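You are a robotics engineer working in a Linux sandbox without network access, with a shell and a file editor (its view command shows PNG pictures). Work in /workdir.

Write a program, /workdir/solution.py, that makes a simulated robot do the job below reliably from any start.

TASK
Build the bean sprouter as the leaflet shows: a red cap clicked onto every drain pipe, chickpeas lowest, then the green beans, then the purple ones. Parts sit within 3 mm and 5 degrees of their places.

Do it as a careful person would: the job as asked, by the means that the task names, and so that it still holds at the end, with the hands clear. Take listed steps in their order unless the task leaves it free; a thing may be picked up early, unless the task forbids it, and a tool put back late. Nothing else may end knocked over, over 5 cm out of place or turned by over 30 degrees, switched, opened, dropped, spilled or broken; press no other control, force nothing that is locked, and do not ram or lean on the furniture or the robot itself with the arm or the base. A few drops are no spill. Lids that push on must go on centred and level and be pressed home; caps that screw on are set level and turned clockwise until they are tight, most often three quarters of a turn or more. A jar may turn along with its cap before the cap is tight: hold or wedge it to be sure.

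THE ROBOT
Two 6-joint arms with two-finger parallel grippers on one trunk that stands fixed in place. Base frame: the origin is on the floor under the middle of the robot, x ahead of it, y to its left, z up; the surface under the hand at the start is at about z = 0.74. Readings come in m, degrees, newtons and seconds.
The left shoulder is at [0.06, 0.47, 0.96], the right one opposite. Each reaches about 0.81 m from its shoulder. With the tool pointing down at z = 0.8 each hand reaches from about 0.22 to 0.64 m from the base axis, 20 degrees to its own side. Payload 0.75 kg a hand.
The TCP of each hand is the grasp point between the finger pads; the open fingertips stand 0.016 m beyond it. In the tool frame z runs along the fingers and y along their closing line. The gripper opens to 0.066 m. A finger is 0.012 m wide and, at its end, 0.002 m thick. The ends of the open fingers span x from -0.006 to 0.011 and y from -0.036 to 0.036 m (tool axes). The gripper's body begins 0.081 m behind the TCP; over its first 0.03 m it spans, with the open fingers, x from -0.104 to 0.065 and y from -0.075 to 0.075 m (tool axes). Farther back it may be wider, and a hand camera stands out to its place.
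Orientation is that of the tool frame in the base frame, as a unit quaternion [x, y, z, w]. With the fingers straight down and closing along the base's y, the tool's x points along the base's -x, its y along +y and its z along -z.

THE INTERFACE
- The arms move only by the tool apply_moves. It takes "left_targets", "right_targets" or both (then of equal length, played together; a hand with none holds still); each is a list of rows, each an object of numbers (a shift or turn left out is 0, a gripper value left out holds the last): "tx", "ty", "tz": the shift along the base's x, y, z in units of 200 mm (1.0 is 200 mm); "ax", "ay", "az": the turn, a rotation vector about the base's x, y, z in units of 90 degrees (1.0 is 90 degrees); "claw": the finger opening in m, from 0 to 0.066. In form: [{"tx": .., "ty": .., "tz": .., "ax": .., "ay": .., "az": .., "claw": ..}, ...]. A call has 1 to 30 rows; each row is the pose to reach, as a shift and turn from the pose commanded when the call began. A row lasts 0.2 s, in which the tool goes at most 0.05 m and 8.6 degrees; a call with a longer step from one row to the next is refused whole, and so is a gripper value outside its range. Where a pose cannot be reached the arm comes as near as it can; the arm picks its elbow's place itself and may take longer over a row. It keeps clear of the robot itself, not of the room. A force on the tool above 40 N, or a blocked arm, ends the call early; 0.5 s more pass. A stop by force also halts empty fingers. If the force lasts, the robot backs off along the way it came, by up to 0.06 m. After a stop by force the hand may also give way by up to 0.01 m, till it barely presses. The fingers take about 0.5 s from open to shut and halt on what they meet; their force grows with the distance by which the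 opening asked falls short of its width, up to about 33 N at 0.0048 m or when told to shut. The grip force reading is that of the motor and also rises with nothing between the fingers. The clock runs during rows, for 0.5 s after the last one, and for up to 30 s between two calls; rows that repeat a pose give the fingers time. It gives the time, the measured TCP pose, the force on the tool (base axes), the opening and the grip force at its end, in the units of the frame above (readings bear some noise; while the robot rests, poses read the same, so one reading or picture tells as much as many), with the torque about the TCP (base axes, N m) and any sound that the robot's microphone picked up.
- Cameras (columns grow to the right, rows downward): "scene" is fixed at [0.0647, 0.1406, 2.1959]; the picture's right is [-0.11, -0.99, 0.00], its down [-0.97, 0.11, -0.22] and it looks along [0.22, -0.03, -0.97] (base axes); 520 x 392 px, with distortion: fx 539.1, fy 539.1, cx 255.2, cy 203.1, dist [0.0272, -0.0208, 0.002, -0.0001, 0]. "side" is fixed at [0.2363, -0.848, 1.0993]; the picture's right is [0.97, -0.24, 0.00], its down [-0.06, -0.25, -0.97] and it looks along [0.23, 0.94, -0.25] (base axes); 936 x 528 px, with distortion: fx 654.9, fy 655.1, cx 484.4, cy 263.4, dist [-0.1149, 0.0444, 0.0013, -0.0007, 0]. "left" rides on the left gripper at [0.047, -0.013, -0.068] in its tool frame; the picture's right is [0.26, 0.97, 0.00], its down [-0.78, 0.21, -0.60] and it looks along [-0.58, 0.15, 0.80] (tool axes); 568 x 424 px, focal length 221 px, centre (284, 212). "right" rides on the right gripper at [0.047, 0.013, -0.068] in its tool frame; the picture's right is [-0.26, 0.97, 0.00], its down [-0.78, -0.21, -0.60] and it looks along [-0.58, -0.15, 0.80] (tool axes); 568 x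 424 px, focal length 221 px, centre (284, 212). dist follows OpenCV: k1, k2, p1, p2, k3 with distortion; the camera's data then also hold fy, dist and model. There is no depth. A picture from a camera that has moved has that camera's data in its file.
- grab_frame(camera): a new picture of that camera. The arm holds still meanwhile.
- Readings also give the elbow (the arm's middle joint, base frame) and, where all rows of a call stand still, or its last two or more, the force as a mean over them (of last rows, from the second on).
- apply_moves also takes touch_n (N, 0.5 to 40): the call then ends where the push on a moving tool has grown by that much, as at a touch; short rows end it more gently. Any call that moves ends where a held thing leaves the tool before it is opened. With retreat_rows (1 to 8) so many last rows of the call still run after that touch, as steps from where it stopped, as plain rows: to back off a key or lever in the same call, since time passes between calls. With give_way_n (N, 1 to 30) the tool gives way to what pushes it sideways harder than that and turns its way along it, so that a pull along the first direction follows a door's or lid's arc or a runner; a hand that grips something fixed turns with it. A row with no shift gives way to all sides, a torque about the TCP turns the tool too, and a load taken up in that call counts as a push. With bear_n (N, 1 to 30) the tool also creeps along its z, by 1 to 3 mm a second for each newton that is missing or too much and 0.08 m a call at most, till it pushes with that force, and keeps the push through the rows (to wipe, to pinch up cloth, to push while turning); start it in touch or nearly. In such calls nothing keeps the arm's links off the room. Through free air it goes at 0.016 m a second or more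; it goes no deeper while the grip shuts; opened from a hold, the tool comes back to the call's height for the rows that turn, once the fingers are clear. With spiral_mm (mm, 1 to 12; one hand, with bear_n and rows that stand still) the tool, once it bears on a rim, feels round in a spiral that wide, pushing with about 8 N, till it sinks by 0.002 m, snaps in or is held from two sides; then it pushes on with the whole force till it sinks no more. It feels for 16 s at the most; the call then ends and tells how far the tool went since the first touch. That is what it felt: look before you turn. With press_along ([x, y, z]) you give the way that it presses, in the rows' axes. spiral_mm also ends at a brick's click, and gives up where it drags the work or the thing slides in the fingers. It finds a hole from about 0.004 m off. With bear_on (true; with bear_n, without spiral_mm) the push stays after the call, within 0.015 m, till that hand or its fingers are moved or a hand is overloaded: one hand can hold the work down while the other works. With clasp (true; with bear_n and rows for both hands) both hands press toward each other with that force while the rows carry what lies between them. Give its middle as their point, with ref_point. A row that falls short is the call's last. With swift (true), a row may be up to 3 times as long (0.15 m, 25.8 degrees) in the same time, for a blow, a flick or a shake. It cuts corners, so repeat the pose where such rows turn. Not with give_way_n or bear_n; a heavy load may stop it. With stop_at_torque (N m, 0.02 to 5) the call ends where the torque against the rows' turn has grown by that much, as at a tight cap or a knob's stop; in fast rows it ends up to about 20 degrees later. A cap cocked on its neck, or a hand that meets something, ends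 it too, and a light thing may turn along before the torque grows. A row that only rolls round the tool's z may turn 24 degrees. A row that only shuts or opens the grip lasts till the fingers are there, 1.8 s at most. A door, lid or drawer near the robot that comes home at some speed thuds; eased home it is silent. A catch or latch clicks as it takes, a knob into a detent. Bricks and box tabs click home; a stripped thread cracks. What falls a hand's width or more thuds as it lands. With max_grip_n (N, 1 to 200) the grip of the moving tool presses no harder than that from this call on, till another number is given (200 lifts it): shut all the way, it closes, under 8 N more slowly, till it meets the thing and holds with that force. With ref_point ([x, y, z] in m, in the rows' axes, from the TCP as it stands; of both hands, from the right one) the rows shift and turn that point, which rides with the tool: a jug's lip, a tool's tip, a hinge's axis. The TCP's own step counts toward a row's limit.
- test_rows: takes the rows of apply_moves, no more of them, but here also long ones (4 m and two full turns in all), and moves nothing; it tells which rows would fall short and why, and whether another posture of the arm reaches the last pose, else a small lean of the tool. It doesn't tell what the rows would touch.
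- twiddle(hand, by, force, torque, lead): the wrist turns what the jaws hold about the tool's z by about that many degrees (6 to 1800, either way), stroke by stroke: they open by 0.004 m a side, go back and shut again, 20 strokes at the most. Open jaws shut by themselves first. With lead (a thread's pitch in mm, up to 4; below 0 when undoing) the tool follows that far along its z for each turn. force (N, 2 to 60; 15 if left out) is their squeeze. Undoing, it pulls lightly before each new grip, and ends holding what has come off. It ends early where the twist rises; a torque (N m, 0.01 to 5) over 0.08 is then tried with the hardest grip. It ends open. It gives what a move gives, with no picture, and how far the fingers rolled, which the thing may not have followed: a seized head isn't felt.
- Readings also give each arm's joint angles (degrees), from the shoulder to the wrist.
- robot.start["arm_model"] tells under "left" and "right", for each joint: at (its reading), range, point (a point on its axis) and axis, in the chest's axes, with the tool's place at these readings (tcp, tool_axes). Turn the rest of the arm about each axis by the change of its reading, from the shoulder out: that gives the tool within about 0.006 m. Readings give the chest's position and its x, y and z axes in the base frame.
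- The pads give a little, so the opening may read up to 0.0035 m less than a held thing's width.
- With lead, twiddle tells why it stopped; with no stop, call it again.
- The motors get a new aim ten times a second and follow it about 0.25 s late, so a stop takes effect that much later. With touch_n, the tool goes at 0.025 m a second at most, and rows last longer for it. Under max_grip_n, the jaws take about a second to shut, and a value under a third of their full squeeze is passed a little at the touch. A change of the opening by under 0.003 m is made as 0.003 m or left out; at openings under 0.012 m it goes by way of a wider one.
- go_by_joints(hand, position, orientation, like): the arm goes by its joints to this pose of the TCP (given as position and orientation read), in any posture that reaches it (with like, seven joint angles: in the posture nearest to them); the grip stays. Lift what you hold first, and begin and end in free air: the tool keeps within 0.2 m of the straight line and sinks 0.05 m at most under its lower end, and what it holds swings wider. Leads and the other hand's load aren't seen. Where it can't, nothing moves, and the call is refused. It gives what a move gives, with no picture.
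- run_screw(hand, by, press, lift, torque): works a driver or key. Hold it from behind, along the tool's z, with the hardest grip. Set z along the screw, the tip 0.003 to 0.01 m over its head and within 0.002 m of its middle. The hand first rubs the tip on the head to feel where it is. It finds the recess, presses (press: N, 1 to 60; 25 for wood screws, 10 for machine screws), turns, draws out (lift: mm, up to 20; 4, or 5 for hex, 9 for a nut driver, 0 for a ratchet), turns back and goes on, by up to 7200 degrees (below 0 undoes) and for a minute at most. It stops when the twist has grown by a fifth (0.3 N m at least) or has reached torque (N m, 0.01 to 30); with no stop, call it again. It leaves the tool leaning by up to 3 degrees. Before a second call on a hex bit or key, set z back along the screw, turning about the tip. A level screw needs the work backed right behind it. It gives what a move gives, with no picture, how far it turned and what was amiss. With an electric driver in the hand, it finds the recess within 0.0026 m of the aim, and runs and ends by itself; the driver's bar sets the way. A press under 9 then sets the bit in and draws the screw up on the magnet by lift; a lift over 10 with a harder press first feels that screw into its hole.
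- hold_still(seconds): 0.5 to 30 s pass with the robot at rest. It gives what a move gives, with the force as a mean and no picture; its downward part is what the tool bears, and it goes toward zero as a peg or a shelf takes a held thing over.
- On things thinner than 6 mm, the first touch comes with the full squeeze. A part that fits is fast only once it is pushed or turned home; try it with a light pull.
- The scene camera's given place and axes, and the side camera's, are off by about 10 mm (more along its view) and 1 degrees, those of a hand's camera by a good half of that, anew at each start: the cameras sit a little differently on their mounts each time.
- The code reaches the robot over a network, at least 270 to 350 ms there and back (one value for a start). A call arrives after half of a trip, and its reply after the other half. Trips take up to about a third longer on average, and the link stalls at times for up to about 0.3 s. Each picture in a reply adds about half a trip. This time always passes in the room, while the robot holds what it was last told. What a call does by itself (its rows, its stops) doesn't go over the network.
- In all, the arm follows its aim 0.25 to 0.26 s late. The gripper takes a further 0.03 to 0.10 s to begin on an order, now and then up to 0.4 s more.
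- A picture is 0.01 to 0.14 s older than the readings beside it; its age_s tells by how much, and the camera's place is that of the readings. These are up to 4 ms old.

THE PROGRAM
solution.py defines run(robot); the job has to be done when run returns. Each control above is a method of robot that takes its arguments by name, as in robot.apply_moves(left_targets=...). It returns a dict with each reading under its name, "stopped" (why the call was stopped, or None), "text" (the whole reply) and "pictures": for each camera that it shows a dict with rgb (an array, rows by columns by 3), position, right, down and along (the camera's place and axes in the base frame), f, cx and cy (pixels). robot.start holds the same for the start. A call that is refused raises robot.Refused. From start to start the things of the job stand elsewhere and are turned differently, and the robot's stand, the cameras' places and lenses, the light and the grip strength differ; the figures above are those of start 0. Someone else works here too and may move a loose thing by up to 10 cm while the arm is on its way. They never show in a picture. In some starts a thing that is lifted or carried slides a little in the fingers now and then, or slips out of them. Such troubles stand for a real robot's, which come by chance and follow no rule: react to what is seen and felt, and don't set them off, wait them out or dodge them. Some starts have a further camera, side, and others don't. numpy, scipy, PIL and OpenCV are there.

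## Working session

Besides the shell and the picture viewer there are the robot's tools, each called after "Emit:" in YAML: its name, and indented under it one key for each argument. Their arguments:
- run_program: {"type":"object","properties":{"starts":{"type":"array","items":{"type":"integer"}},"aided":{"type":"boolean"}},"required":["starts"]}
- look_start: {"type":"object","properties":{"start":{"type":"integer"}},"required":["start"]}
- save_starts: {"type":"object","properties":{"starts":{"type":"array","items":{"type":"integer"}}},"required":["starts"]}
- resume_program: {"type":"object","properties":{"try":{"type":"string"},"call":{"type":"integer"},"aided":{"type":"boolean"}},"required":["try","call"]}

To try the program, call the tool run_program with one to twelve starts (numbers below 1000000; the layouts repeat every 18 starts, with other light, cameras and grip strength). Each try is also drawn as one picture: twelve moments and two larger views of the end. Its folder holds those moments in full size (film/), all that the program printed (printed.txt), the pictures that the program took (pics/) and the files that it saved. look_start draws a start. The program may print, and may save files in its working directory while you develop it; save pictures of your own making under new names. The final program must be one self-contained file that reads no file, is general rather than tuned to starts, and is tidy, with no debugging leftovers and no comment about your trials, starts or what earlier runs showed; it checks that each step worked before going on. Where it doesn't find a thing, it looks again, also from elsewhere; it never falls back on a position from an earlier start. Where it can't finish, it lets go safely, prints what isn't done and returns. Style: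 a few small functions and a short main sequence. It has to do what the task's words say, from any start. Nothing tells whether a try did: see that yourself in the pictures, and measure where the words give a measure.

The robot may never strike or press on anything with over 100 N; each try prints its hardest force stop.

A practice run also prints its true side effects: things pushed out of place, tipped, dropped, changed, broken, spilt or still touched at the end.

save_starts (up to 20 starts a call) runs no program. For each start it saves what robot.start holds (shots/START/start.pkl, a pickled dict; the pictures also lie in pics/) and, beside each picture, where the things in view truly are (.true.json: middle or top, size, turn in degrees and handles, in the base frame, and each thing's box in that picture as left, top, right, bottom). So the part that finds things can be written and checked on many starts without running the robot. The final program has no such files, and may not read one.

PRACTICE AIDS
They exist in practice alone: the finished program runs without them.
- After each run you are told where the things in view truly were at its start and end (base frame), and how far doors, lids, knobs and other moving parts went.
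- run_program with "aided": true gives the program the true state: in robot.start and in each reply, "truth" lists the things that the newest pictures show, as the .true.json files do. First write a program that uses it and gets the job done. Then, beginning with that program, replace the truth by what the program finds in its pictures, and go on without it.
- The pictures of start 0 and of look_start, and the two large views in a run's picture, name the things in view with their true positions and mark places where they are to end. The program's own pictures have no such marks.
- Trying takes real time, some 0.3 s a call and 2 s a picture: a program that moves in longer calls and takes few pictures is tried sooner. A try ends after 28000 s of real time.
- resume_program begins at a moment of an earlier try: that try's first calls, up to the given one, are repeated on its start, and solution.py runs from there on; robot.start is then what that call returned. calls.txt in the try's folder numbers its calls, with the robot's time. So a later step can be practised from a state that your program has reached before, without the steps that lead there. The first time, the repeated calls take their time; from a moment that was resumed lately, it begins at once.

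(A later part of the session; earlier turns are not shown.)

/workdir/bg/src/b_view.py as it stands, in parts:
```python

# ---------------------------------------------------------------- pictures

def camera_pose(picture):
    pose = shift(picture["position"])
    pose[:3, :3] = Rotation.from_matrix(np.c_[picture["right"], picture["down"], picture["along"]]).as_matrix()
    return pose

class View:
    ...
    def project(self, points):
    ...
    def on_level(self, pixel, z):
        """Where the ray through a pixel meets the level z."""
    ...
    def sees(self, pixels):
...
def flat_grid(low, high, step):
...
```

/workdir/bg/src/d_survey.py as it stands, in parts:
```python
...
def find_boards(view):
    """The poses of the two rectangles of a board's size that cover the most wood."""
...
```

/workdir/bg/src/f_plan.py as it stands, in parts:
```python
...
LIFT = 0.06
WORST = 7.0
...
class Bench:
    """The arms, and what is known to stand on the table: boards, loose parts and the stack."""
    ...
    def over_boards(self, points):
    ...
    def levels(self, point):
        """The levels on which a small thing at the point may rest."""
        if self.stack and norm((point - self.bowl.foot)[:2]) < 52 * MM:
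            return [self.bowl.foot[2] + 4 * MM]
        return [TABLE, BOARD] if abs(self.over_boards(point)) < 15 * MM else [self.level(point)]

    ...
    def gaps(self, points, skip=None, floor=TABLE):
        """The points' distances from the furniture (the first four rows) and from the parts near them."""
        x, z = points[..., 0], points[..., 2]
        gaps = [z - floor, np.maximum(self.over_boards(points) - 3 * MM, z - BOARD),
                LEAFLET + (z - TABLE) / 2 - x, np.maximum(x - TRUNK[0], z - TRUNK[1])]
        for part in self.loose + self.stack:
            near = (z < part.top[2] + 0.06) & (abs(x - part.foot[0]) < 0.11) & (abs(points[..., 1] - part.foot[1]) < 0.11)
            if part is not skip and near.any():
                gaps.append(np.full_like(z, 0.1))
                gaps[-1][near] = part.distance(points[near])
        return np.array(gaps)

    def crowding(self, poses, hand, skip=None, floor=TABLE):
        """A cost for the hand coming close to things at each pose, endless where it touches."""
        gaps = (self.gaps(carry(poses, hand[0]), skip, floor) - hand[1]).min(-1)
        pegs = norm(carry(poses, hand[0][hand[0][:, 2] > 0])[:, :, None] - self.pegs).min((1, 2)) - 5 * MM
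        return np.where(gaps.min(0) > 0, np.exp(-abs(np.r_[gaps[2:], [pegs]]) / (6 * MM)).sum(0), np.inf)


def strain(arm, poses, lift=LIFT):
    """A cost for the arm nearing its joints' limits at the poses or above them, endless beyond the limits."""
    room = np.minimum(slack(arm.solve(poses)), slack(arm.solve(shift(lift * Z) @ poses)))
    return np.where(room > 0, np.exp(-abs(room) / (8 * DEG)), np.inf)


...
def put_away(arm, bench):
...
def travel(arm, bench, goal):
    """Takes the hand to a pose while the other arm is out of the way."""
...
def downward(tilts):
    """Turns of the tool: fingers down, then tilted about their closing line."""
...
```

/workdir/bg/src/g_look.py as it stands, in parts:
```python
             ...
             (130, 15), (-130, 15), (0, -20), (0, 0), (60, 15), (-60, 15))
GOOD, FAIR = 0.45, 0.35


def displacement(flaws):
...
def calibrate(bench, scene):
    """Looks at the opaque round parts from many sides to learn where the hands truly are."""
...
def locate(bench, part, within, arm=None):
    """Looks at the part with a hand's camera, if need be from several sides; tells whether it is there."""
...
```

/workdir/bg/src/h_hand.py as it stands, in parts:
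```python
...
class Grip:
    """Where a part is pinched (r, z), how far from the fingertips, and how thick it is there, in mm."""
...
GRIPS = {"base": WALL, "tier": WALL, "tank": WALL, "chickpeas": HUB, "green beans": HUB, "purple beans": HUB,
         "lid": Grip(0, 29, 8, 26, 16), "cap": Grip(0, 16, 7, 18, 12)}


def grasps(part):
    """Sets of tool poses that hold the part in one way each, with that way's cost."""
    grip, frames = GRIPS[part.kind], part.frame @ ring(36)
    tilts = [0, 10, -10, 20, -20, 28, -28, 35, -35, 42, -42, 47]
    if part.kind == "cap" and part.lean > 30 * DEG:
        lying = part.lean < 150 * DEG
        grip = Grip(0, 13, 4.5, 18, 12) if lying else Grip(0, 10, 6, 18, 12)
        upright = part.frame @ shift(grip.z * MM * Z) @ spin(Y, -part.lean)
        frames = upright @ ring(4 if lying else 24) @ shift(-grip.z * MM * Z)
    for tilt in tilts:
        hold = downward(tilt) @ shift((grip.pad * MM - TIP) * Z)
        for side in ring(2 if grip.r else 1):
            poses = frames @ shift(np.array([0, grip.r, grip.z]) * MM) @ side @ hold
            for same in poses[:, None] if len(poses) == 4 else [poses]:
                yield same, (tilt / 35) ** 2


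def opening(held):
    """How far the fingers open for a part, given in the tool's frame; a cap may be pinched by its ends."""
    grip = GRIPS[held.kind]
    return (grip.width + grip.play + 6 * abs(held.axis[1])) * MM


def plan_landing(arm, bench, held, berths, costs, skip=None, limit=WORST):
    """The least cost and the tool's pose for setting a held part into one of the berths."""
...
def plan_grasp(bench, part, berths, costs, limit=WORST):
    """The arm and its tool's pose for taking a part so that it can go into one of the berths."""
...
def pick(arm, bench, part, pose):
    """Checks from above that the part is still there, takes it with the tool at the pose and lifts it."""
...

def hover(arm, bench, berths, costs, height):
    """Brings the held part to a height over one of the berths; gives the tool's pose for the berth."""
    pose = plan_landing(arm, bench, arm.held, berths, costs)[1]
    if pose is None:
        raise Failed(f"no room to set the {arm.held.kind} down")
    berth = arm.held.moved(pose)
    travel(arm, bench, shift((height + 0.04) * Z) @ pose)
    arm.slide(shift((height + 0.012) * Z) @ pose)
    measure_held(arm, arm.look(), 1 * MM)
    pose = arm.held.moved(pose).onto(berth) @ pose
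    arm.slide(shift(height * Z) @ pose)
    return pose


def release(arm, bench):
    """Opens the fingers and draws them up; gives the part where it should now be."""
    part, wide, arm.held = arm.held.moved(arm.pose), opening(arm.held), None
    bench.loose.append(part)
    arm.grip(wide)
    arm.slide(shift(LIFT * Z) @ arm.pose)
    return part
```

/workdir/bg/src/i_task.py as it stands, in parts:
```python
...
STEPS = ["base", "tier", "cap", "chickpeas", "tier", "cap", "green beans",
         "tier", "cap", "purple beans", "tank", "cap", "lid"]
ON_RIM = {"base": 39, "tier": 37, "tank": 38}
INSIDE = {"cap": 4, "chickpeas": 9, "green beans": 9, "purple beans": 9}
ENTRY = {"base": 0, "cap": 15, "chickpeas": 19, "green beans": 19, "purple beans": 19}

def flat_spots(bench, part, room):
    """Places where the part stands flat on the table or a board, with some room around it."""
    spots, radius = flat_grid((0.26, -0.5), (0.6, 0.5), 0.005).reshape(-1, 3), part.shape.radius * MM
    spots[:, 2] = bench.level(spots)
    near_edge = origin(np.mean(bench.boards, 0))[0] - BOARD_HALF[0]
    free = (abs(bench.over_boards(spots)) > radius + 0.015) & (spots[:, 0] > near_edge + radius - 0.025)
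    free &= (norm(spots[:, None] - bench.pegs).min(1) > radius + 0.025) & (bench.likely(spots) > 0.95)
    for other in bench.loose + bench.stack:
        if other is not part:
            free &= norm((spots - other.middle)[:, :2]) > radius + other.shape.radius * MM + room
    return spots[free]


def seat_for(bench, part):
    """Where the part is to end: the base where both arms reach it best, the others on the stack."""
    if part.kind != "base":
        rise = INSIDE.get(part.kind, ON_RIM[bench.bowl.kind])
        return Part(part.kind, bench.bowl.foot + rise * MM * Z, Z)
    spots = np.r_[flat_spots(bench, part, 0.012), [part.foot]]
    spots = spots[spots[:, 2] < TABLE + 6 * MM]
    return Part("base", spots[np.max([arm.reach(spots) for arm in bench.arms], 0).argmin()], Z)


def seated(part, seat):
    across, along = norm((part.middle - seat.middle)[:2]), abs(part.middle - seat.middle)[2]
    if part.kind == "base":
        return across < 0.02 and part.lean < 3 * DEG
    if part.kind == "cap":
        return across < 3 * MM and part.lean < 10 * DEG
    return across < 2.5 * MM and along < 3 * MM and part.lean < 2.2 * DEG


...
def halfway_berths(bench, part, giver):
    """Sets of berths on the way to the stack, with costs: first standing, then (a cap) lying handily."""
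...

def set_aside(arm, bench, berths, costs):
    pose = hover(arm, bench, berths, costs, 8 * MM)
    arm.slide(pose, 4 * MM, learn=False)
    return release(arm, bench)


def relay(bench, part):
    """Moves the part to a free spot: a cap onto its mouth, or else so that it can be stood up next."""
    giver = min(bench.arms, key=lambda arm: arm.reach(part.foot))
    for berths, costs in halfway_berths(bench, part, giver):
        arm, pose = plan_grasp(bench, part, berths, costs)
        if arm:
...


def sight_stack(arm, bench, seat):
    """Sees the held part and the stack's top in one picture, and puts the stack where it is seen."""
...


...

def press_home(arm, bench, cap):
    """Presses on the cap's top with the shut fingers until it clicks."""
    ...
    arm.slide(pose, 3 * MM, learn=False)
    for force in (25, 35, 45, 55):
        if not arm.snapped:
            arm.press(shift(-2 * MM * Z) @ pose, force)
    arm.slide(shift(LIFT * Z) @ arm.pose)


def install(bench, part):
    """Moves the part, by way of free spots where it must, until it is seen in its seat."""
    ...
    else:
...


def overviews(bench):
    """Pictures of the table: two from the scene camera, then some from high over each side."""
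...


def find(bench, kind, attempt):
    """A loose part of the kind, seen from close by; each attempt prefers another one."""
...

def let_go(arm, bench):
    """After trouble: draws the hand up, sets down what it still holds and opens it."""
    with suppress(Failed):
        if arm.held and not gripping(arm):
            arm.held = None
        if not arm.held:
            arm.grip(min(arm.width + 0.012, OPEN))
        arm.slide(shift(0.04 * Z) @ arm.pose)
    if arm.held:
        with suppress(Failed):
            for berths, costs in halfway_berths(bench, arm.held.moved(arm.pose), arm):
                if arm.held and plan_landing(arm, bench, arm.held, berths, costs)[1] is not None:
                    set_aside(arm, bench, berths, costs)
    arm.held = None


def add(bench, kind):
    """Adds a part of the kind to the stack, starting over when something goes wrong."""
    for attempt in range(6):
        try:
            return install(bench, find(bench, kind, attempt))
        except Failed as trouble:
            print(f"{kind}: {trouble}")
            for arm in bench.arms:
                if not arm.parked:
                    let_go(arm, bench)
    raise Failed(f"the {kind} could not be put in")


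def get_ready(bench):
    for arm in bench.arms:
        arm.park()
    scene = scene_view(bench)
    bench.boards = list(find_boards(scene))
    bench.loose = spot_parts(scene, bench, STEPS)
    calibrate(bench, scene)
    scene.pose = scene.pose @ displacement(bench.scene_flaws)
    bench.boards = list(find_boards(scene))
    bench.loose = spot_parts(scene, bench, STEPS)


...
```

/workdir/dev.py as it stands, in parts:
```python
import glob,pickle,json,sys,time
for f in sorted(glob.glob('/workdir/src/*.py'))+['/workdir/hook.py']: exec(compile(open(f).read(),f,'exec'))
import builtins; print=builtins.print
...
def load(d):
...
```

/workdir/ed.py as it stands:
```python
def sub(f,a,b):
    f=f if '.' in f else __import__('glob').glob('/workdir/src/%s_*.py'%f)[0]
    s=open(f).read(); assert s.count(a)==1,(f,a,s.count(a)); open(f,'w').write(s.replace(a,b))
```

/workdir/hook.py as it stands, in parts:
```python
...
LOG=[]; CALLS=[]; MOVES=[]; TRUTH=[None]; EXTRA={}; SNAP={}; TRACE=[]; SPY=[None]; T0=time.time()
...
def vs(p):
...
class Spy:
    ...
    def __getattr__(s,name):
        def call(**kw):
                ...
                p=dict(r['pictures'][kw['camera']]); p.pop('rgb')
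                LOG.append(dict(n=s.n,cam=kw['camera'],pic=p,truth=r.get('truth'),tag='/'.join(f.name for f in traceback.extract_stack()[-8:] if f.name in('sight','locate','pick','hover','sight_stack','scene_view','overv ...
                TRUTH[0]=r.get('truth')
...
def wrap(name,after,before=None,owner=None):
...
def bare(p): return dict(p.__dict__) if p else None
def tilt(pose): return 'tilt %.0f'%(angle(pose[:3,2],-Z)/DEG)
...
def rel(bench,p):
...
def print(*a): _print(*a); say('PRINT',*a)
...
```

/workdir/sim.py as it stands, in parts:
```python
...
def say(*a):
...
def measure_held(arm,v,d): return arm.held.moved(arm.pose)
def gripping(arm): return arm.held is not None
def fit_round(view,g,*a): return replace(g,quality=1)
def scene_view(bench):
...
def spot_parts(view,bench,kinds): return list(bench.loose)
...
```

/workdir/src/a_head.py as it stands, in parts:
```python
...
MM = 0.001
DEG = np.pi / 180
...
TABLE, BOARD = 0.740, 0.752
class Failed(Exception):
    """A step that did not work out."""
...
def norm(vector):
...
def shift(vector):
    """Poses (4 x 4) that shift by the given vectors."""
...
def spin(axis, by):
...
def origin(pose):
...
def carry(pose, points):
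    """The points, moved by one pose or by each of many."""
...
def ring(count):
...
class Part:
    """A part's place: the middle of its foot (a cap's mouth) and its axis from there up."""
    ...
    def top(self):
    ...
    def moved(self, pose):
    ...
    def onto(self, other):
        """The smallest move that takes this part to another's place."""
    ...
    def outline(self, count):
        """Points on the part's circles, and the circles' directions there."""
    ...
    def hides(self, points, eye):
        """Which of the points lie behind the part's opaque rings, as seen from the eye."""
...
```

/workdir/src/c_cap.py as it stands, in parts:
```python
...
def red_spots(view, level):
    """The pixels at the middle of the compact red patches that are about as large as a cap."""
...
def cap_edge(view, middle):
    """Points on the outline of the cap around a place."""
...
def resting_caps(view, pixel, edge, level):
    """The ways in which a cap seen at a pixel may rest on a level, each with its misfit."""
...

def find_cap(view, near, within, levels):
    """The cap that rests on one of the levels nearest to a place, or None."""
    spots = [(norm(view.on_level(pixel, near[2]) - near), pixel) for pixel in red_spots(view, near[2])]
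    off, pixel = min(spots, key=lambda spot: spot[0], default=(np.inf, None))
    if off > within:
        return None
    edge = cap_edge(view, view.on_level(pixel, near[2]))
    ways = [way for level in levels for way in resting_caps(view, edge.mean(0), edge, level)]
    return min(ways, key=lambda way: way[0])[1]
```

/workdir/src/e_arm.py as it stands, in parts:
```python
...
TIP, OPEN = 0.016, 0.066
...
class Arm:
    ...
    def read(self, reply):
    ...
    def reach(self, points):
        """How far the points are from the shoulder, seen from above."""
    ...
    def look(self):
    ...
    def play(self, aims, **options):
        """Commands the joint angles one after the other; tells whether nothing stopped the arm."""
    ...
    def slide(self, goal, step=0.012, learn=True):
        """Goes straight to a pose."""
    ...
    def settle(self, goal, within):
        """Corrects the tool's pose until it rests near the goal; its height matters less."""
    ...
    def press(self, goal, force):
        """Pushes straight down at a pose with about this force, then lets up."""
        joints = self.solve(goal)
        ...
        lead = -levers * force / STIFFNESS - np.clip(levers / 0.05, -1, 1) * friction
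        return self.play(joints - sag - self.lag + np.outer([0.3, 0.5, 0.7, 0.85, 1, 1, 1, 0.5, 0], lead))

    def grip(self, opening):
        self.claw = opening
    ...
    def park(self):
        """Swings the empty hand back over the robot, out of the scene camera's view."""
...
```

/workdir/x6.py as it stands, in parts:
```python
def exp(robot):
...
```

```bash
cd /workdir; cat sim.py t10.py all.sh
```

```text
"""kinematic dry run with perfect vision: python3 sim.py layout [seed] [-v]"""
exec(open('dev.py').read()); LOG.append({})
def world(k,rng):
    T=json.load(open(f'shots/{k}/pics/000_scene.true.json'))['things']
    more=json.load(open(f'shots/{k+18}/pics/000_scene.true.json'))['things']+sum([load(d)['log'][0]['truth'] for d in glob.glob('runs/013_*') if int(d.split('start')[1])%18==k],[])
    for t in more:
        if not any(u['name']==t['name'] and np.allclose(u['centre'],t['centre'],atol=.01) for u in T): T.append(t)
    boards=[shift(t['centre'])@spin(Z,(t['yaw']+90)*DEG) for t in T if 'board' in t['name']]; parts=[]
    for t in T:
        if t['name'] in NAMES:
            if t['name']=='siphon cap': t['yaw']=rng.uniform(0,360); t.setdefault('tilt',90)
            p=tpart(t)
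            while p.kind=='cap' and p.middle[2]<.755 and min(outside(b,p.outline(16)[0]).min() for b in boards)<-.0005: t['yaw']=rng.uniform(0,360); p=tpart(t)
            if p.kind=='tier' and t.get('tilt',0)>3: a=(spin(Z,70*DEG)@spin(Y,t['tilt']*DEG))[:3,2]; p=Part('tier',p.middle-a*.022,a)
            parts.append(p)
    return boards,parts
class Rob:
    class Refused(Exception): pass
    def __init__(s,k): s.start=pickle.load(open(f'shots/{k}/start.pkl','rb')); s.r=dict(s.start); s.n=0; s.t=0; s.P={h:shift(s.start[h+'_position'])@turn(Rotation.from_quat(s.start[h+'_orientation']).as_rotvec()) for h in('left','right')}; s.worst=9
    def rep(s):
        s.n+=1; s.t+=.85
        for h in s.P: s.r[h+'_position']=origin(s.P[h]).tolist(); s.r[h+'_orientation']=Rotation.from_matrix(s.P[h][:3,:3]).as_quat().tolist()
        return dict(s.r,heard='snap')
    def go_by_joints(s,hand,position,orientation,like): s.P[hand]=shift(position)@turn(Rotation.from_quat(orientation).as_rotvec()); return s.rep()
    def apply_moves(s,**kw):
        for h in s.P:
            if h+'_targets' in kw:
                P0=s.P[h].copy(); arm=[a for a in B.arms if a.side==h][0]; assert len(kw[h+'_targets'])<=30
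                for r in kw[h+'_targets']:
                    P=turn(np.array([r['ax'],r['ay'],r['az']])*90*DEG)@P0; P[:3,3]=origin(P0)+.2*np.array([r['tx'],r['ty'],r['tz']]); d=inv(s.P[h])@P
                    assert norm(origin(d))<.05 and norm(rotvec(d))<8.6*DEG; s.P[h]=P; s.t+=.2
                    if norm(origin(d))>.014:
                        g=B.gaps(carry(P,hand_points(arm.claw,arm.held)[0])).min(1)
                        if g.min()<.006: print('  close',s.n,h,g.argmin(),g.min()/MM,[f.name for f in traceback.extract_stack()[-12:] if f.name!='g'][-7:-3])
                    if slack(backward(shift(-arm.shoulder)@P))<-4*DEG: print('  limit',backward(shift(-arm.shoulder)@P)/DEG)
        return s.rep()
    def grab_frame(s,camera): s.n+=1; s.t+=2.4; return dict(pictures=s.start['pictures'])
STIFFNESS*=1e3
def softness(q): return 0*q,0*q
k=int(sys.argv[1]); rng=np.random.default_rng(int(sys.argv[2]) if len(sys.argv)>2 else 0); rob=Rob(k); B=Bench(rob); B.boards,B.loose=world(k,rng); NOTES=[]
def say(*a):
    if '-v' in sys.argv: print(*a)
    if 'plan' in a[0]: NOTES.append('%s:%s%s/%.1f'%(a[1][:3],a[3] and a[3][0],a[4] and a[4][5:],a[2]))
def dump(r): pass
def refit(arm,bench,p,w):
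    arm.look()
    if p.kind=='cap' and p.foot[2]<.775:
        m=p.middle; p.axis=Z if p.lean<30*DEG else -Z if p.lean>150*DEG else unit(p.axis*[1,1,0]); m[2]=bench.level(m)+(.012 if p.axis[2] else .009); p.foot=m-p.axis*.012
    return True
def measure_held(arm,v,d): return arm.held.moved(arm.pose)
def gripping(arm): return arm.held is not None
def fit_round(view,g,*a): return replace(g,quality=1)
def scene_view(bench):
    for arm in bench.arms: put_away(arm,bench)
    v=copy.copy(B.arms[0].views[0]); v.joints=None; return v
def spot_parts(view,bench,kinds): return list(bench.loose)
for a in B.arms: a.park(); a.doubt=.012
if '-i' in sys.argv: raise SystemExit
t0=time.time()
try:
    for kind in STEPS:
        if any(p.kind==kind for p in B.loose): add(B,kind)
        else: print('missing',kind); B.stack.append(seat_for(B,Part(kind,Z,Z)))
except Failed as e: print('FAILED',e)
print(k,'site',B.stack[0].foot[:2]/MM,'calls',rob.n,'time %.0f cpu %.0f'%(rob.t,time.time()-t0),' '.join(NOTES))
import sys; k,seed,upto=sys.argv[1:4]; sys.argv=['',k,seed,'-i']
try: exec(open('sim.py').read())
except SystemExit: pass
for kind in STEPS[:int(upto)]: add(B,kind)
print([(p.kind,(p.middle/MM).round().tolist()) for p in B.loose+B.stack[:1]])
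for c in [p for p in B.loose if p.kind=='cap']:
    refit(B.arms[0],B,c,0)
    arm=min(B.arms,key=lambda a:a.reach(c.foot)); print(c.middle/MM,c.axis*10,arm.reach(c.foot))
    print([(tilt(poses[0])[5:],round(float(choose(arm,B,poses,cost,hand_points(opening(c.moved(inv(poses[0])))),c)[0]),1)) for poses,cost in grasps(c)])
    sp,co=halfway_spots(B,c,arm); print((origin(sp[::24])/MM).tolist(),co[::24])
    for berths,costs in halfway_berths(B,c,arm):
        t=time.time(); r=plan_grasp(B,c,berths,costs); print(len(berths),costs.min(),r[0] and r[0].side,time.time()-t)
#!/bin/bash
export OMP_NUM_THREADS=1 OPENBLAS_NUM_THREADS=1
seed=${1:-0}; shift
echo ${@:-$(seq 0 17)} | tr ' ' '\n' | xargs -P2 -I{} sh -c "timeout 150 python3 sim.py {} $seed > v/sim{}.txt 2>&1 || echo TIMEOUT >> v/sim{}.txt"
for k in ${@:-$(seq 0 17)}; do echo "== $k"; tail -n 5 v/sim$k.txt | cut -c1-420; done
```

```bash
cd /workdir; export OMP_NUM_THREADS=1 OPENBLAS_NUM_THREADS=1; cat > t19.py <<'E'
exec(open('dev.py').read())
# jumps of things in the truth logs
for d in sorted(glob.glob('runs/01[45]_*')+glob.glob('runs/0[2-9]*')+glob.glob('runs/01[7-9]*')):
    try: D=pickle.load(open(d+'/log.pkl','rb'))
    except Exception: continue
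    last={}; ev=[]
    for n,T in [(0,D['start'].get('truth'))]+[(e['n'],e['truth']) for e in D['log']]:
        for t in T or []:
            k=t['name']; c=np.array(t['centre']); L=last.setdefault(k,[])
            if not any(norm(c-o)<.004 for o in L):
                if n>0 and len(L)>=(3 if 'tier' in k else 4 if 'cap' in k else 1) and n<90: ev.append((n,k,(c*1000).round()))
                L.append(c)
    print(d,ev[:4])
E
python3 t19.py | cut -c1-260
```

```text
runs/015_start0 [(72, 'sprouter base', array([481.,  67., 803.])), (75, 'sprouter base', array([331.,  41., 780.])), (82, 'sprouter base', array([330.,  43., 762.]))]
runs/015_start12 [(72, 'sprouter base', array([487., -52., 772.])), (78, 'sprouter base', array([450., -68., 762.])), (88, 'sprouter base', array([449., -74., 804.]))]
runs/015_start7 [(71, 'sprouter base', array([473.,  76., 808.])), (74, 'sprouter base', array([324.,  37., 768.])), (85, 'sprouter base', array([326.,  35., 762.]))]
runs/015_start8 [(73, 'sprouter base', array([486.,  67., 805.])), (76, 'sprouter base', array([379.,  40., 779.])), (83, 'sprouter base', array([379.,  40., 762.]))]
```

```bash
cd /workdir; export OMP_NUM_THREADS=1 OPENBLAS_NUM_THREADS=1; cat > /tmp/e2.py <<'E'
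import sys; sys.path.insert(0,'/workdir')
from ed import sub
import re
def cut(f,a,b,new):
    import glob; p=glob.glob('/workdir/src/%s_*.py'%f)[0]; s=open(p).read(); i=s.index(a); j=s.index(b,i) if b else len(s); open(p,'w').write(s[:i]+new+s[j:])
cut('c','def find_cap',None,'''def find_cap(view, near, within, levels):
    """The cap that rests on one of the levels nearest to a place, or None."""
    spots = [view.on_level(pixel, near[2]) for pixel in red_spots(view, near[2])]
    for spot in sorted(spots, key=lambda spot: norm(spot - near)):
        edge = cap_edge(view, spot)
        if norm(spot - near) < within and len(edge) > 45:
            ways = [way for level in levels for way in resting_caps(view, edge.mean(0), edge, level)]
            cap = min(ways, key=lambda way: way[0])[1]
            if cap.quality > GOOD:
                return cap
    return None
''')
sub('g','GOOD, FAIR = 0.45, 0.35\n','')
sub('b','# ---------------------------------------------------------------- pictures\n\n','# ---------------------------------------------------------------- pictures\n\nGOOD, FAIR = 0.45, 0.35\n\n\n')
# board edges: soft
sub('f','np.maximum(self.over_boards(points) - 3 * MM, z - BOARD)','np.maximum(self.over_boards(points), z - BOARD)')
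cut('f','        gaps = (self.gaps(carry(poses, hand[0]), skip','\n\ndef strain','''        points = carry(poses, hand[0])
        gaps = (self.gaps(points, skip, floor) - hand[1]).min(-1)
        tips = points[:, hand[0][:, 2] > 0]
        pegs = norm(tips[:, :, None] - self.pegs).min((1, 2)) - 5 * MM
        edges = np.where(tips[..., 2] < BOARD, self.over_boards(tips), 1).min(1) - 6 * MM
        near = np.exp(-np.r_[gaps[2:].clip(0), [pegs.clip(0), edges.clip(-6 * MM)]] / (6 * MM)).sum(0)
        return np.where(gaps.min(0) > 0, near, np.inf)
''')
sub('f','return [self.bowl.foot[2] + 4 * MM]','return self.bowl.foot[2] + np.array([4, 11]) * MM')
cut('h','def grasps','def opening','''def hold(tilt, pad):
    """The tool's pose for pinching a point some way from the fingertips."""
    return downward(tilt) @ shift((pad * MM - TIP) * Z)


def grasps(part):
    """Sets of tool poses that hold the part in one way each, with that way's cost."""
    grip, lying = GRIPS[part.kind], 30 * DEG < part.lean < 150 * DEG
    if part.kind == "cap" and part.lean > 30 * DEG:
        middle, pad = (13, 4.5) if lying else (10, 6)
        frames = part.frame @ shift(middle * MM * Z) @ spin(Y, -part.lean) @ ring(4 if lying else 24)
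        sets = frames[:, None] if lying else [frames]
    else:
        frames, pad = part.frame @ ring(36) @ shift(np.array([0, grip.r, grip.z]) * MM), grip.pad
        sets = [frames @ side for side in ring(2 if grip.r else 1)]
    for frames in sets:
        yield from ((frames @ hold(tilt, pad), (tilt / 35) ** 2) for tilt in TILTS)
    for off in flat_grid((-4, -4), (5, 5), 4).reshape(-1, 3) if part.kind == "cap" and lying else ():
        yield from ((frames @ shift(off * MM) @ hold(tilt, pad), 1.5) for frames in sets for tilt in (0, 20, -20))


''')
sub('h','''    for frames in sets:
        yield from ((frames @ hold(tilt, pad), (tilt / 35) ** 2) for tilt in TILTS)
''','''    yield from ((frames @ hold(tilt, pad), (tilt / 35) ** 2) for tilt in TILTS for frames in sets)
''')
sub('h','''"cap": Grip(0, 16, 7, 18, 12)}
''','''"cap": Grip(0, 16, 7, 18, 12)}
TILTS = 0, 10, -10, 20, -20, 28, -28, 35, -35, 42, -42, 47
''')
cut('h','def hover','def release','''def hover(arm, bench, berths, costs, height):
    """Brings the held part to a height over one of the berths; gives that berth and the tool's pose for it."""
    pose = plan_landing(arm, bench, arm.held, berths, costs)[1]
    if pose is None:
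        raise Failed(f"no room to set the {arm.held.kind} down")
    travel(arm, bench, shift(LIFT * Z) @ pose)
    arm.slide(shift(height * Z) @ pose)
    return arm.held.moved(pose), pose


def aligned(arm, pose, berth):
    """The tool's pose near the given one that puts the part, as it is now held, into the berth."""
    return arm.held.moved(pose).onto(berth) @ pose


''')
cut('i','INSIDE =','\n\ndef flat_spots','''INSIDE = "cap", "chickpeas", "green beans", "purple beans"
''')
sub('i','rise = INSIDE.get(part.kind, ON_RIM[bench.bowl.kind])','rise = 4 if part.kind in INSIDE else ON_RIM[bench.bowl.kind]')
sub('i','return across < 2.5 * MM and along < 3 * MM and part.lean < 2.2 * DEG','return across < 6 * MM and along < 3.5 * MM and part.lean < 2.2 * DEG')
sub('i','return across < 3 * MM and part.lean < 10 * DEG','return across < 5 * MM and part.lean < 10 * DEG')
cut('i','def set_aside','def relay','''def set_aside(arm, bench, berths, costs):
    berth, pose = hover(arm, bench, berths, costs, 20 * MM)
    with suppress(Failed):
        measure_held(arm, arm.look(), 1.5 * MM)
    pose = aligned(arm, pose, berth)
    arm.slide(shift(8 * MM * Z) @ pose)
    arm.slide(pose, 4 * MM, learn=False)
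    return release(arm, bench)


''')
cut('i','def sight_stack','def press_home','''def move_stack(bench, bowl):
    """Puts the stack under its uppermost bowl as that has been seen."""
    move = (bowl.top - bench.bowl.top) * [1, 1, 0]
    for part in bench.stack:
        part.foot = part.foot + move


def sight_stack(bench, arm=None):
    bowl = replace(bench.bowl)
    found = locate(bench, bowl, 3 * MM, arm) or locate(bench, bowl, 0.11, arm)
    if not found or abs(bowl.foot - bench.bowl.foot)[2] > 8 * MM:
        raise Failed("the stack is not to be found")
    move_stack(bench, bowl)


def line_up(arm, bench, pose, seat):
    """Sees the held part and the bowl below it in one picture; gives the tool's pose for the seat."""
    view = arm.look()
    held = measure_held(arm, view, 1.5 * MM)
    if bench.stack:
        bowl = fit_round(view, bench.bowl, (2 * MM, 1.5 * MM, 1 * DEG), held)
        rim = bench.bowl.outline(36)[0][:1]
        in_view = np.mean(view.sees(view.project(rim)) & ~held.hides(rim, view.eye))
        if in_view > 0.3 and bowl.quality < FAIR / 2:
            raise Failed("the stack is not where it was")
        if held.kind in INSIDE and bowl.quality > FAIR:
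            move_stack(bench, bowl)
        seat = seat_for(bench, held)
    return aligned(arm, pose, seat)


def push_on(arm, bench, pose, seat):
    """Lowers the held cap until it slips over the pipe, then pushes until it clicks."""
    for _ in range(4):
        pose = line_up(arm, bench, pose, seat)
        arm.slide(shift(19 * MM * Z) @ pose)
        arm.slide(shift(4 * MM * Z) @ pose, 3 * MM, learn=False)
        if origin(arm.pose)[2] < origin(pose)[2] + 9 * MM:
            return any(arm.snapped or arm.press(pose, force) for force in (12, 18, 22))
        arm.slide(shift(32 * MM * Z) @ pose)
    raise Failed("the cap does not go over the pipe")


def mount(arm, bench, seat):
    """Lowers the held part into its seat and lets go."""
    inside = seat.kind in INSIDE
    _, pose = hover(arm, bench, seat.frame @ ring(36), 0, (32 if inside else 42) * MM)
    if seat.kind == "cap":
        push_on(arm, bench, pose, seat)
    else:
        pose = line_up(arm, bench, pose, seat)
        arm.settle(shift((22 if inside else 10) * MM * Z) @ pose, 1.2 * MM)
        arm.slide(pose, 3 * MM, learn=False)
    return release(arm, bench)


''')
sub('i','''    for force in (25, 35, 45, 55):
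        if not arm.snapped:
            arm.press(shift(-2 * MM * Z) @ pose, force)
    arm.slide(shift(LIFT * Z) @ arm.pose)
''','''    any(arm.snapped or arm.press(shift(-2 * MM * Z) @ pose, force) for force in (25, 35, 45, 55))
    arm.slide(shift(LIFT * Z) @ arm.pose)
''')
sub('e','''"""Pushes straight down at a pose with about this force, then lets up."""''','''"""Pushes straight down at a pose with about this force and lets up; tells whether it clicked."""''')
sub('e','''        return self.play(joints - sag - self.lag + np.outer([0.3, 0.5, 0.7, 0.85, 1, 1, 1, 0.5, 0], lead))
''','''        self.play(joints - sag - self.lag + np.outer([0.3, 0.5, 0.7, 0.85, 1, 1, 1, 0.5, 0], lead))
        return self.snapped
''')
cut('i','def install','def overviews','''def clicked(bench):
    return any(arm.snapped for arm in bench.arms)


def install(bench, part):
    """Moves the part, by way of free spots where it must, until it is seen seated or is heard to click."""
    arm, seat, limit = None, seat_for(bench, part), 2 if part.kind == "cap" else WORST
    for _ in range(8):
        if seated(part, seat) and part.kind == "cap" and not clicked(bench):
            press_home(arm or min(bench.arms, key=lambda arm: arm.reach(part.foot)), bench, part)
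        if clicked(bench) if part.kind == "cap" else seated(part, seat):
            return part
        arm, pose = plan_grasp(bench, part, seat.frame @ ring(36), 0, limit * (part.lean < 30 * DEG))
        if arm:
            if bench.stack and norm((part.foot - seat.foot)[:2]) > 0.06:
                sight_stack(bench, arm)
            pick(arm, bench, part, pose)
            part = mount(arm, bench, seat_for(bench, part) if bench.stack else seat)
            seat = seat_for(bench, part) if bench.stack else seat
            there = part.kind == "cap" or locate(bench, part, 4 * MM, arm) or locate(bench, part, 0.04, arm)
        else:
            limit += 2 * (part.lean < 30 * DEG)
            arm, part = relay(bench, part)
            there = locate(bench, part, 0.04)
        if not there:
            raise Failed(f"the {part.kind} is not where it was set down")
    raise Failed(f"the {part.kind} does not sit in its place")


''')
cut('i','def find(','def let_go','''def find_on_stack(bench, kind):
    """A part of the kind that a failed try has left on the stack, or None."""
    seat = seat_for(bench, Part(kind, Z, Z))
    part = replace(seat)
    bench.loose = [other for other in bench.loose if norm((other.foot - seat.foot)[:2]) > 0.06]
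    if clicked(bench) or locate(bench, part, 0.045) and part.foot[2] > seat.foot[2] - 8 * MM:
        bench.loose.append(part)
        return part
    sight_stack(bench)
    return None


def find(bench, kind, attempt):
    """A loose part of the kind, seen from close by; each attempt prefers another one."""
    middle = origin(np.mean(bench.boards, 0))
    for number, view in enumerate(overviews(bench)):
        spotted = spot_parts(view, bench, STEPS[len(bench.stack):] if view.joints is None else [kind])
        known = [] if view.joints is None else bench.loose
        bench.loose = spotted + [old for old in known if all(norm(old.foot - new.foot) > 0.03 for new in spotted)]
        parts = sorted((part for part in spotted if part.kind == kind),
                       key=lambda part: norm(part.foot - middle) - part.quality)
        for part in np.roll(parts, -attempt)[:number + 1]:
            if locate(bench, part, 0.03):
                return part
            bench.loose.remove(part)
    raise Failed(f"no {kind} is to be found")


''')
cut('i','def let_go',None,'''def let_go(arm, bench):
    """After trouble: draws the hand up, sets down what it still holds and opens it."""
    if not gripping(arm):
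        arm.held = None
        arm.grip(min(arm.width + 0.012, OPEN))
    with suppress(Failed):
        arm.slide(shift(0.04 * Z) @ arm.pose)
    for berths, costs in halfway_berths(bench, arm.held.moved(arm.pose), arm) if arm.held else ():
        with suppress(Failed):
            return set_aside(arm, bench, berths, costs)
    arm.held = None


def add(bench, kind):
    """Adds a part of the kind to the stack, starting over when something goes wrong."""
    for attempt in range(6):
        try:
            part = attempt and bench.stack and find_on_stack(bench, kind) or find(bench, kind, attempt)
            part = install(bench, part)
            bench.loose.remove(part)
            bench.stack.append(seat_for(bench, part) if bench.stack else Part(kind, np.r_[part.top[:2], TABLE], Z))
            for arm in bench.arms:
                arm.snapped = False
            return
        except (Failed, bench.robot.Refused) as trouble:
            print(f"{kind}: {trouble}")
            for arm in bench.arms:
                if not arm.parked:
                    let_go(arm, bench)
    raise Failed(f"the {kind} could not be put in")


def get_ready(bench):
    for arm in bench.arms:
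        arm.park()
    scene = scene_view(bench)
    bench.boards = list(find_boards(scene))
    bench.loose = spot_parts(scene, bench, STEPS)
    calibrate(bench, scene)
    scene.pose = scene.pose @ displacement(bench.scene_flaws)
    bench.boards = list(find_boards(scene))
    bench.loose = spot_parts(scene, bench, STEPS)


def run(robot):
    bench = Bench(robot)
    try:
        get_ready(bench)
        for kind in STEPS:
            add(bench, kind)
    except (Failed, robot.Refused) as trouble:
        print(f"Stopped, as {trouble}. Not done: {', '.join(STEPS[len(bench.stack):])}.")
    for arm in bench.arms:
        with suppress(Failed, robot.Refused):
            put_away(arm, bench)
''')
# hook
s=open('/workdir/hook.py').read()
s=re.sub(r"wrap\('sight_stack'.*\nwrap\('hover'.*\n",'''wrap('move_stack',lambda r,b,t,bench,bowl:say('  stack moved',(bench.bowl.foot-b)/MM),lambda bench,bowl:bench.bowl.foot)
LAST=[None]
wrap('fit_round',lambda r,b,t,*a:LAST.__setitem__(0,r))
def lined(r,b,t,arm,bench,pose,seat):
    held=arm.held.moved(LOG[-1]['tool']); f=LAST[0]
    if bench.stack: LOG[-1].update(fit=bare(f),guess=b); say('  line',tilt(r),vs(f),'moved',(f.top-Part(**b).top)/MM,rel(bench,held),'est',(held.foot-f.foot)/MM)
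wrap('line_up',lined,lambda arm,bench,pose,seat:bare(bench.stack and bench.bowl))
wrap('slide',lambda r,b,t,s,goal,step=.012,learn=True:learn or say('   down',off(s,goal),s.snapped),None,Arm)
''',s).replace("'sight_stack','scene_view'","'sight_stack','line_up','scene_view'")
open('/workdir/hook.py','w').write(s)
E
python3 /tmp/e2.py; sed -i 's/def fit_round(view,g,\*a): return replace(g,quality=1)/def fit_round(view,g,*a): LAST[0]=g; return replace(g,quality=1)/' sim.py
python3 - <<'E'
import sys; sys.path.insert(0,'/workdir')
from ed import sub
sub('/workdir/sim.py',"return dict(s.r,heard='snap')","return dict(s.r,heard='snap' if any(f.name=='press' for f in traceback.extract_stack()) else '')")
E
time ./all.sh 0 | cut -c1-330
```

```text
== 0
0 site [330.  45.] calls 361 time 920 cpu 31 bas:l0/0.1 tie:l0/0.1 cap:NoneNone/0.4 cap:l35/1.3 cap:l0/0.1 chi:r10/0.1 tie:l0/0.1 cap:NoneNone/0.3 cap:r28/1.1 cap:r10/0.1 gre:r10/0.1 tie:l0/0.1 cap:NoneNone/0.3 cap:l35/0.7 cap:l0/0.1 pur:r10/0.1 tan:l0/0.1 cap:NoneNone/0.3 cap:r28/0.6 cap:r10/0.1 lid:r20/0.0
== 1
1 site [325.  45.] calls 359 time 925 cpu 34 bas:l0/0.1 tie:l0/0.1 cap:NoneNone/0.4 cap:l28/1.0 cap:l0/0.1 chi:r10/0.1 tie:l0/0.1 cap:NoneNone/0.4 cap:r28/0.5 cap:r10/0.1 gre:r10/0.1 tie:l11/0.1 cap:NoneNone/0.2 cap:l20/0.7 cap:l0/0.1 pur:r10/0.1 tan:l0/0.1 cap:NoneNone/0.2 cap:r28/0.8 cap:r10/0.1 lid:r20/0.1
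== 2
2 site [325.  30.] calls 362 time 930 cpu 31 bas:l10/0.1 tie:l0/0.1 cap:NoneNone/0.4 cap:l20/0.8 cap:l0/0.1 chi:r10/0.1 tie:l0/0.1 cap:NoneNone/0.4 cap:l28/0.6 cap:l0/0.1 gre:r10/0.1 tie:l13/0.1 cap:NoneNone/0.3 cap:r28/0.6 cap:r10/0.1 pur:r10/0.1 tan:l0/0.1 cap:NoneNone/0.3 cap:r20/0.6 cap:r10/0.1 lid:r10/0.1
== 3
chickpeas: the chickpeas does not sit in its place
green beans: the green beans does not sit in its place
3 site [370. 110.] calls 650 time 1572 cpu 50 bas:l0/0.1 tie:l0/0.1 cap:NoneNone/0.2 cap:l28/0.9 cap:l0/0.1 chi:NoneNone/0.1 chi:r35/0.1 chi:NoneNone/0.1 chi:r28/0.1 chi:NoneNone/0.1 chi:r28/0.1 chi:NoneNone/0.1 chi:r28/0.1 chi:NoneNone/0.1 chi:r28/0.1 chi:NoneNone/0.1 chi:r28/0.1 chi:NoneNone/0.1 chi:r28/0.1 chi:NoneNone/0.1 ch
== 4
4 site [330.  45.] calls 401 time 1033 cpu 35 bas:l20/0.1 tie:l0/0.1 cap:NoneNone/0.2 cap:NoneNone/0.6 cap:r10/0.2 cap:NoneNone/0.3 cap:r28/0.5 cap:r0/0.1 chi:r10/0.1 tie:l0/0.1 cap:NoneNone/0.4 cap:NoneNone/0.5 cap:r20/0.5 cap:NoneNone/0.3 cap:r35/1.2 cap:r10/0.1 gre:r10/0.1 tie:l10/0.1 cap:NoneNone/0.3 cap:l28/0.5 cap:l0/0.1 p
== 5
cap: the cap does not sit in its place
5 site [ 320. -125.] calls 470 time 1148 cpu 45 bas:r0/0.1 tie:l20/0.1 cap:NoneNone/0.2 cap:r28/0.6 cap:r0/0.0 chi:r0/0.1 tie:l20/0.1 cap:NoneNone/0.4 cap:r28/0.6 cap:r0/0.1 gre:r0/0.1 tie:l31/0.1 cap:NoneNone/0.4 cap:l20/0.8 cap:NoneNone/0.2 cap:l0/0.1 cap:NoneNone/0.2 cap:l0/0.1 cap:NoneNone/0.2 cap:l0/0.0 cap:NoneNone/0.2 cap
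== 6
6 site [335. -15.] calls 362 time 919 cpu 31 bas:r10/0.1 tie:l0/0.1 cap:NoneNone/0.3 cap:r28/0.6 cap:r0/0.1 chi:r0/0.1 tie:l0/0.1 cap:NoneNone/0.4 cap:l28/0.5 cap:l0/0.1 gre:r0/0.1 tie:l12/0.1 cap:NoneNone/0.2 cap:r28/0.3 cap:r0/0.1 pur:r0/0.1 tan:l0/0.1 cap:NoneNone/0.2 cap:l20/0.8 cap:l10/0.1 lid:r10/0.0
== 7
7 site [320.  40.] calls 385 time 993 cpu 30 bas:l0/0.1 tie:l0/0.1 cap:NoneNone/0.2 cap:NoneNone/0.5 cap:l20/0.3 cap:NoneNone/0.3 cap:l28/0.9 cap:l0/0.0 chi:r10/0.1 tie:l11/0.1 cap:NoneNone/0.2 cap:l28/0.4 cap:l0/0.1 gre:r10/0.1 tie:l11/0.1 cap:NoneNone/0.3 cap:r28/0.5 cap:r10/0.1 pur:r10/0.1 tan:l0/0.1 cap:NoneNone/0.3 cap:r28/
== 8
8 site [380.  45.] calls 360 time 921 cpu 29 bas:l0/0.1 tie:l0/0.1 cap:NoneNone/0.3 cap:r28/1.0 cap:r10/0.1 chi:r20/0.1 tie:l0/0.1 cap:NoneNone/0.3 cap:r28/0.7 cap:r10/0.1 gre:r20/0.1 tie:l0/0.1 cap:NoneNone/0.2 cap:NoneNone/0.3 cap:l20/0.3 cap:NoneNone/0.2 cap:l35/0.6 cap:l0/0.1 pur:r20/0.1 tan:l0/0.1 cap:l0/0.1 lid:r20/0.1
== 9
9 site [315. -15.] calls 360 time 926 cpu 26 bas:r20/0.1 tie:l0/0.1 cap:NoneNone/0.4 cap:r28/1.1 cap:r0/0.1 chi:r0/0.1 tie:l0/0.1 cap:NoneNone/0.3 cap:l20/1.0 cap:l0/0.1 gre:r0/0.1 tie:l0/0.1 cap:NoneNone/0.3 cap:r28/0.7 cap:r0/0.1 pur:r0/0.1 tan:l0/0.1 cap:NoneNone/0.4 cap:l20/1.1 cap:l0/0.1 lid:r10/0.0
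== 10
cap: the cap does not sit in its place
cap: the cap does not sit in its place
cap: the cap does not sit in its place
10 site [380. -65.] calls 696 time 1630 cpu 42 bas:r20/0.1 tie:l20/0.1 cap:NoneNone/0.0 cap:NoneNone/0.2 cap:r28/0.1 cap:NoneNone/0.4 cap:r28/0.6 cap:r0/0.1 chi:r10/0.1 tie:l10/0.1 cap:NoneNone/0.3 cap:l20/0.7 cap:NoneNone/0.2 cap:l10/0.2 cap:NoneNone/0.3 cap:l10/0.2 cap:NoneNone/0.3 cap:l10/0.1 cap:NoneNone/0.2 cap:l10/0.1 cap:
== 11
11 site [330.  45.] calls 382 time 974 cpu 26 bas:l0/0.1 tie:l0/0.1 cap:NoneNone/0.3 cap:l28/0.6 cap:l0/0.1 chi:r20/0.1 tie:l0/0.1 cap:NoneNone/0.2 cap:NoneNone/0.7 cap:r10/0.3 cap:NoneNone/0.4 cap:r35/1.3 cap:r10/0.1 gre:r10/0.1 tie:l0/0.1 cap:NoneNone/0.2 cap:NoneNone/0.4 cap:l20/0.3 cap:NoneNone/0.2 cap:l35/0.6 cap:l0/0.1 pur
== 12
12 site [330. -15.] calls 356 time 906 cpu 24 bas:r0/0.1 tie:l0/0.1 cap:NoneNone/0.4 cap:l28/0.8 cap:l0/0.1 chi:r0/0.1 tie:l0/0.1 cap:NoneNone/0.2 cap:NoneNone/0.3 cap:l20/0.3 cap:NoneNone/0.2 cap:l28/0.4 cap:l0/0.1 gre:r0/0.1 tie:l0/0.1 cap:NoneNone/0.2 cap:r20/0.8 cap:r0/0.1 pur:r0/0.1 tan:l0/0.1 cap:r0/0.1 lid:r10/0.0
== 13
13 site [330.  40.] calls 363 time 928 cpu 26 bas:l10/0.1 tie:l0/0.1 cap:NoneNone/0.4 cap:r20/1.2 cap:r0/0.1 chi:r10/0.1 tie:l0/0.1 cap:NoneNone/0.2 cap:l28/0.9 cap:l0/0.1 gre:r10/0.1 tie:l10/0.1 cap:NoneNone/0.2 cap:l35/0.6 cap:l0/0.1 pur:r10/0.1 tan:l0/0.1 cap:NoneNone/0.3 cap:r28/1.0 cap:r10/0.1 lid:r20/0.1
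== 14
14 site [325. -15.] calls 388 time 981 cpu 28 bas:r10/0.1 tie:l0/0.1 cap:NoneNone/0.0 cap:NoneNone/0.1 cap:r28/0.2 cap:NoneNone/0.4 cap:r28/0.7 cap:r0/0.1 chi:r0/0.1 tie:l0/0.1 cap:NoneNone/0.3 cap:l28/0.7 cap:l0/0.1 gre:r0/0.1 tie:l0/0.1 cap:NoneNone/0.2 cap:NoneNone/0.6 cap:l20/0.4 cap:NoneNone/0.2 cap:l28/0.5 cap:l0/0.1 pur:r
== 15
15 site [325.  45.] calls 345 time 892 cpu 24 bas:l20/0.1 tie:l0/0.1 cap:NoneNone/0.3 cap:r28/1.3 cap:r0/0.0 chi:r10/0.1 tie:l0/0.1 cap:NoneNone/0.3 cap:l28/0.4 cap:l0/0.1 gre:r10/0.1 tie:l0/0.1 cap:NoneNone/0.2 cap:r28/0.4 cap:r10/0.1 pur:r10/0.1 tan:l0/0.1 cap:l0/0.1 lid:r20/0.1
== 16
16 site [315.  50.] calls 377 time 959 cpu 36 bas:l0/0.1 tie:l0/0.1 cap:NoneNone/0.4 cap:r28/1.1 cap:r0/0.1 chi:r10/0.1 tie:l0/0.1 cap:NoneNone/0.4 cap:r28/1.1 cap:r10/0.1 gre:r10/0.1 tie:l0/0.1 cap:NoneNone/0.5 cap:l28/0.7 cap:l0/0.1 pur:r10/0.1 tan:l0/0.1 cap:NoneNone/0.2 cap:NoneNone/1.2 cap:l10/0.2 cap:NoneNone/0.2 cap:l28/0
== 17
17 site [325.  45.] calls 362 time 925 cpu 38 bas:l0/0.1 tie:l0/0.1 cap:NoneNone/0.4 cap:l35/1.5 cap:l0/0.1 chi:r10/0.1 tie:l0/0.1 cap:NoneNone/0.4 cap:NoneNone/0.9 cap:r20/0.7 cap:NoneNone/0.4 cap:r28/0.7 cap:r10/0.1 gre:r10/0.1 tie:l0/0.1 cap:NoneNone/0.4 cap:l20/1.1 cap:l0/0.1 pur:r10/0.1 tan:l0/0.2 cap:r10/0.1 lid:r20/0.1
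real	5m13.140s
user	7m54.885s
sys	0m45.841s
```

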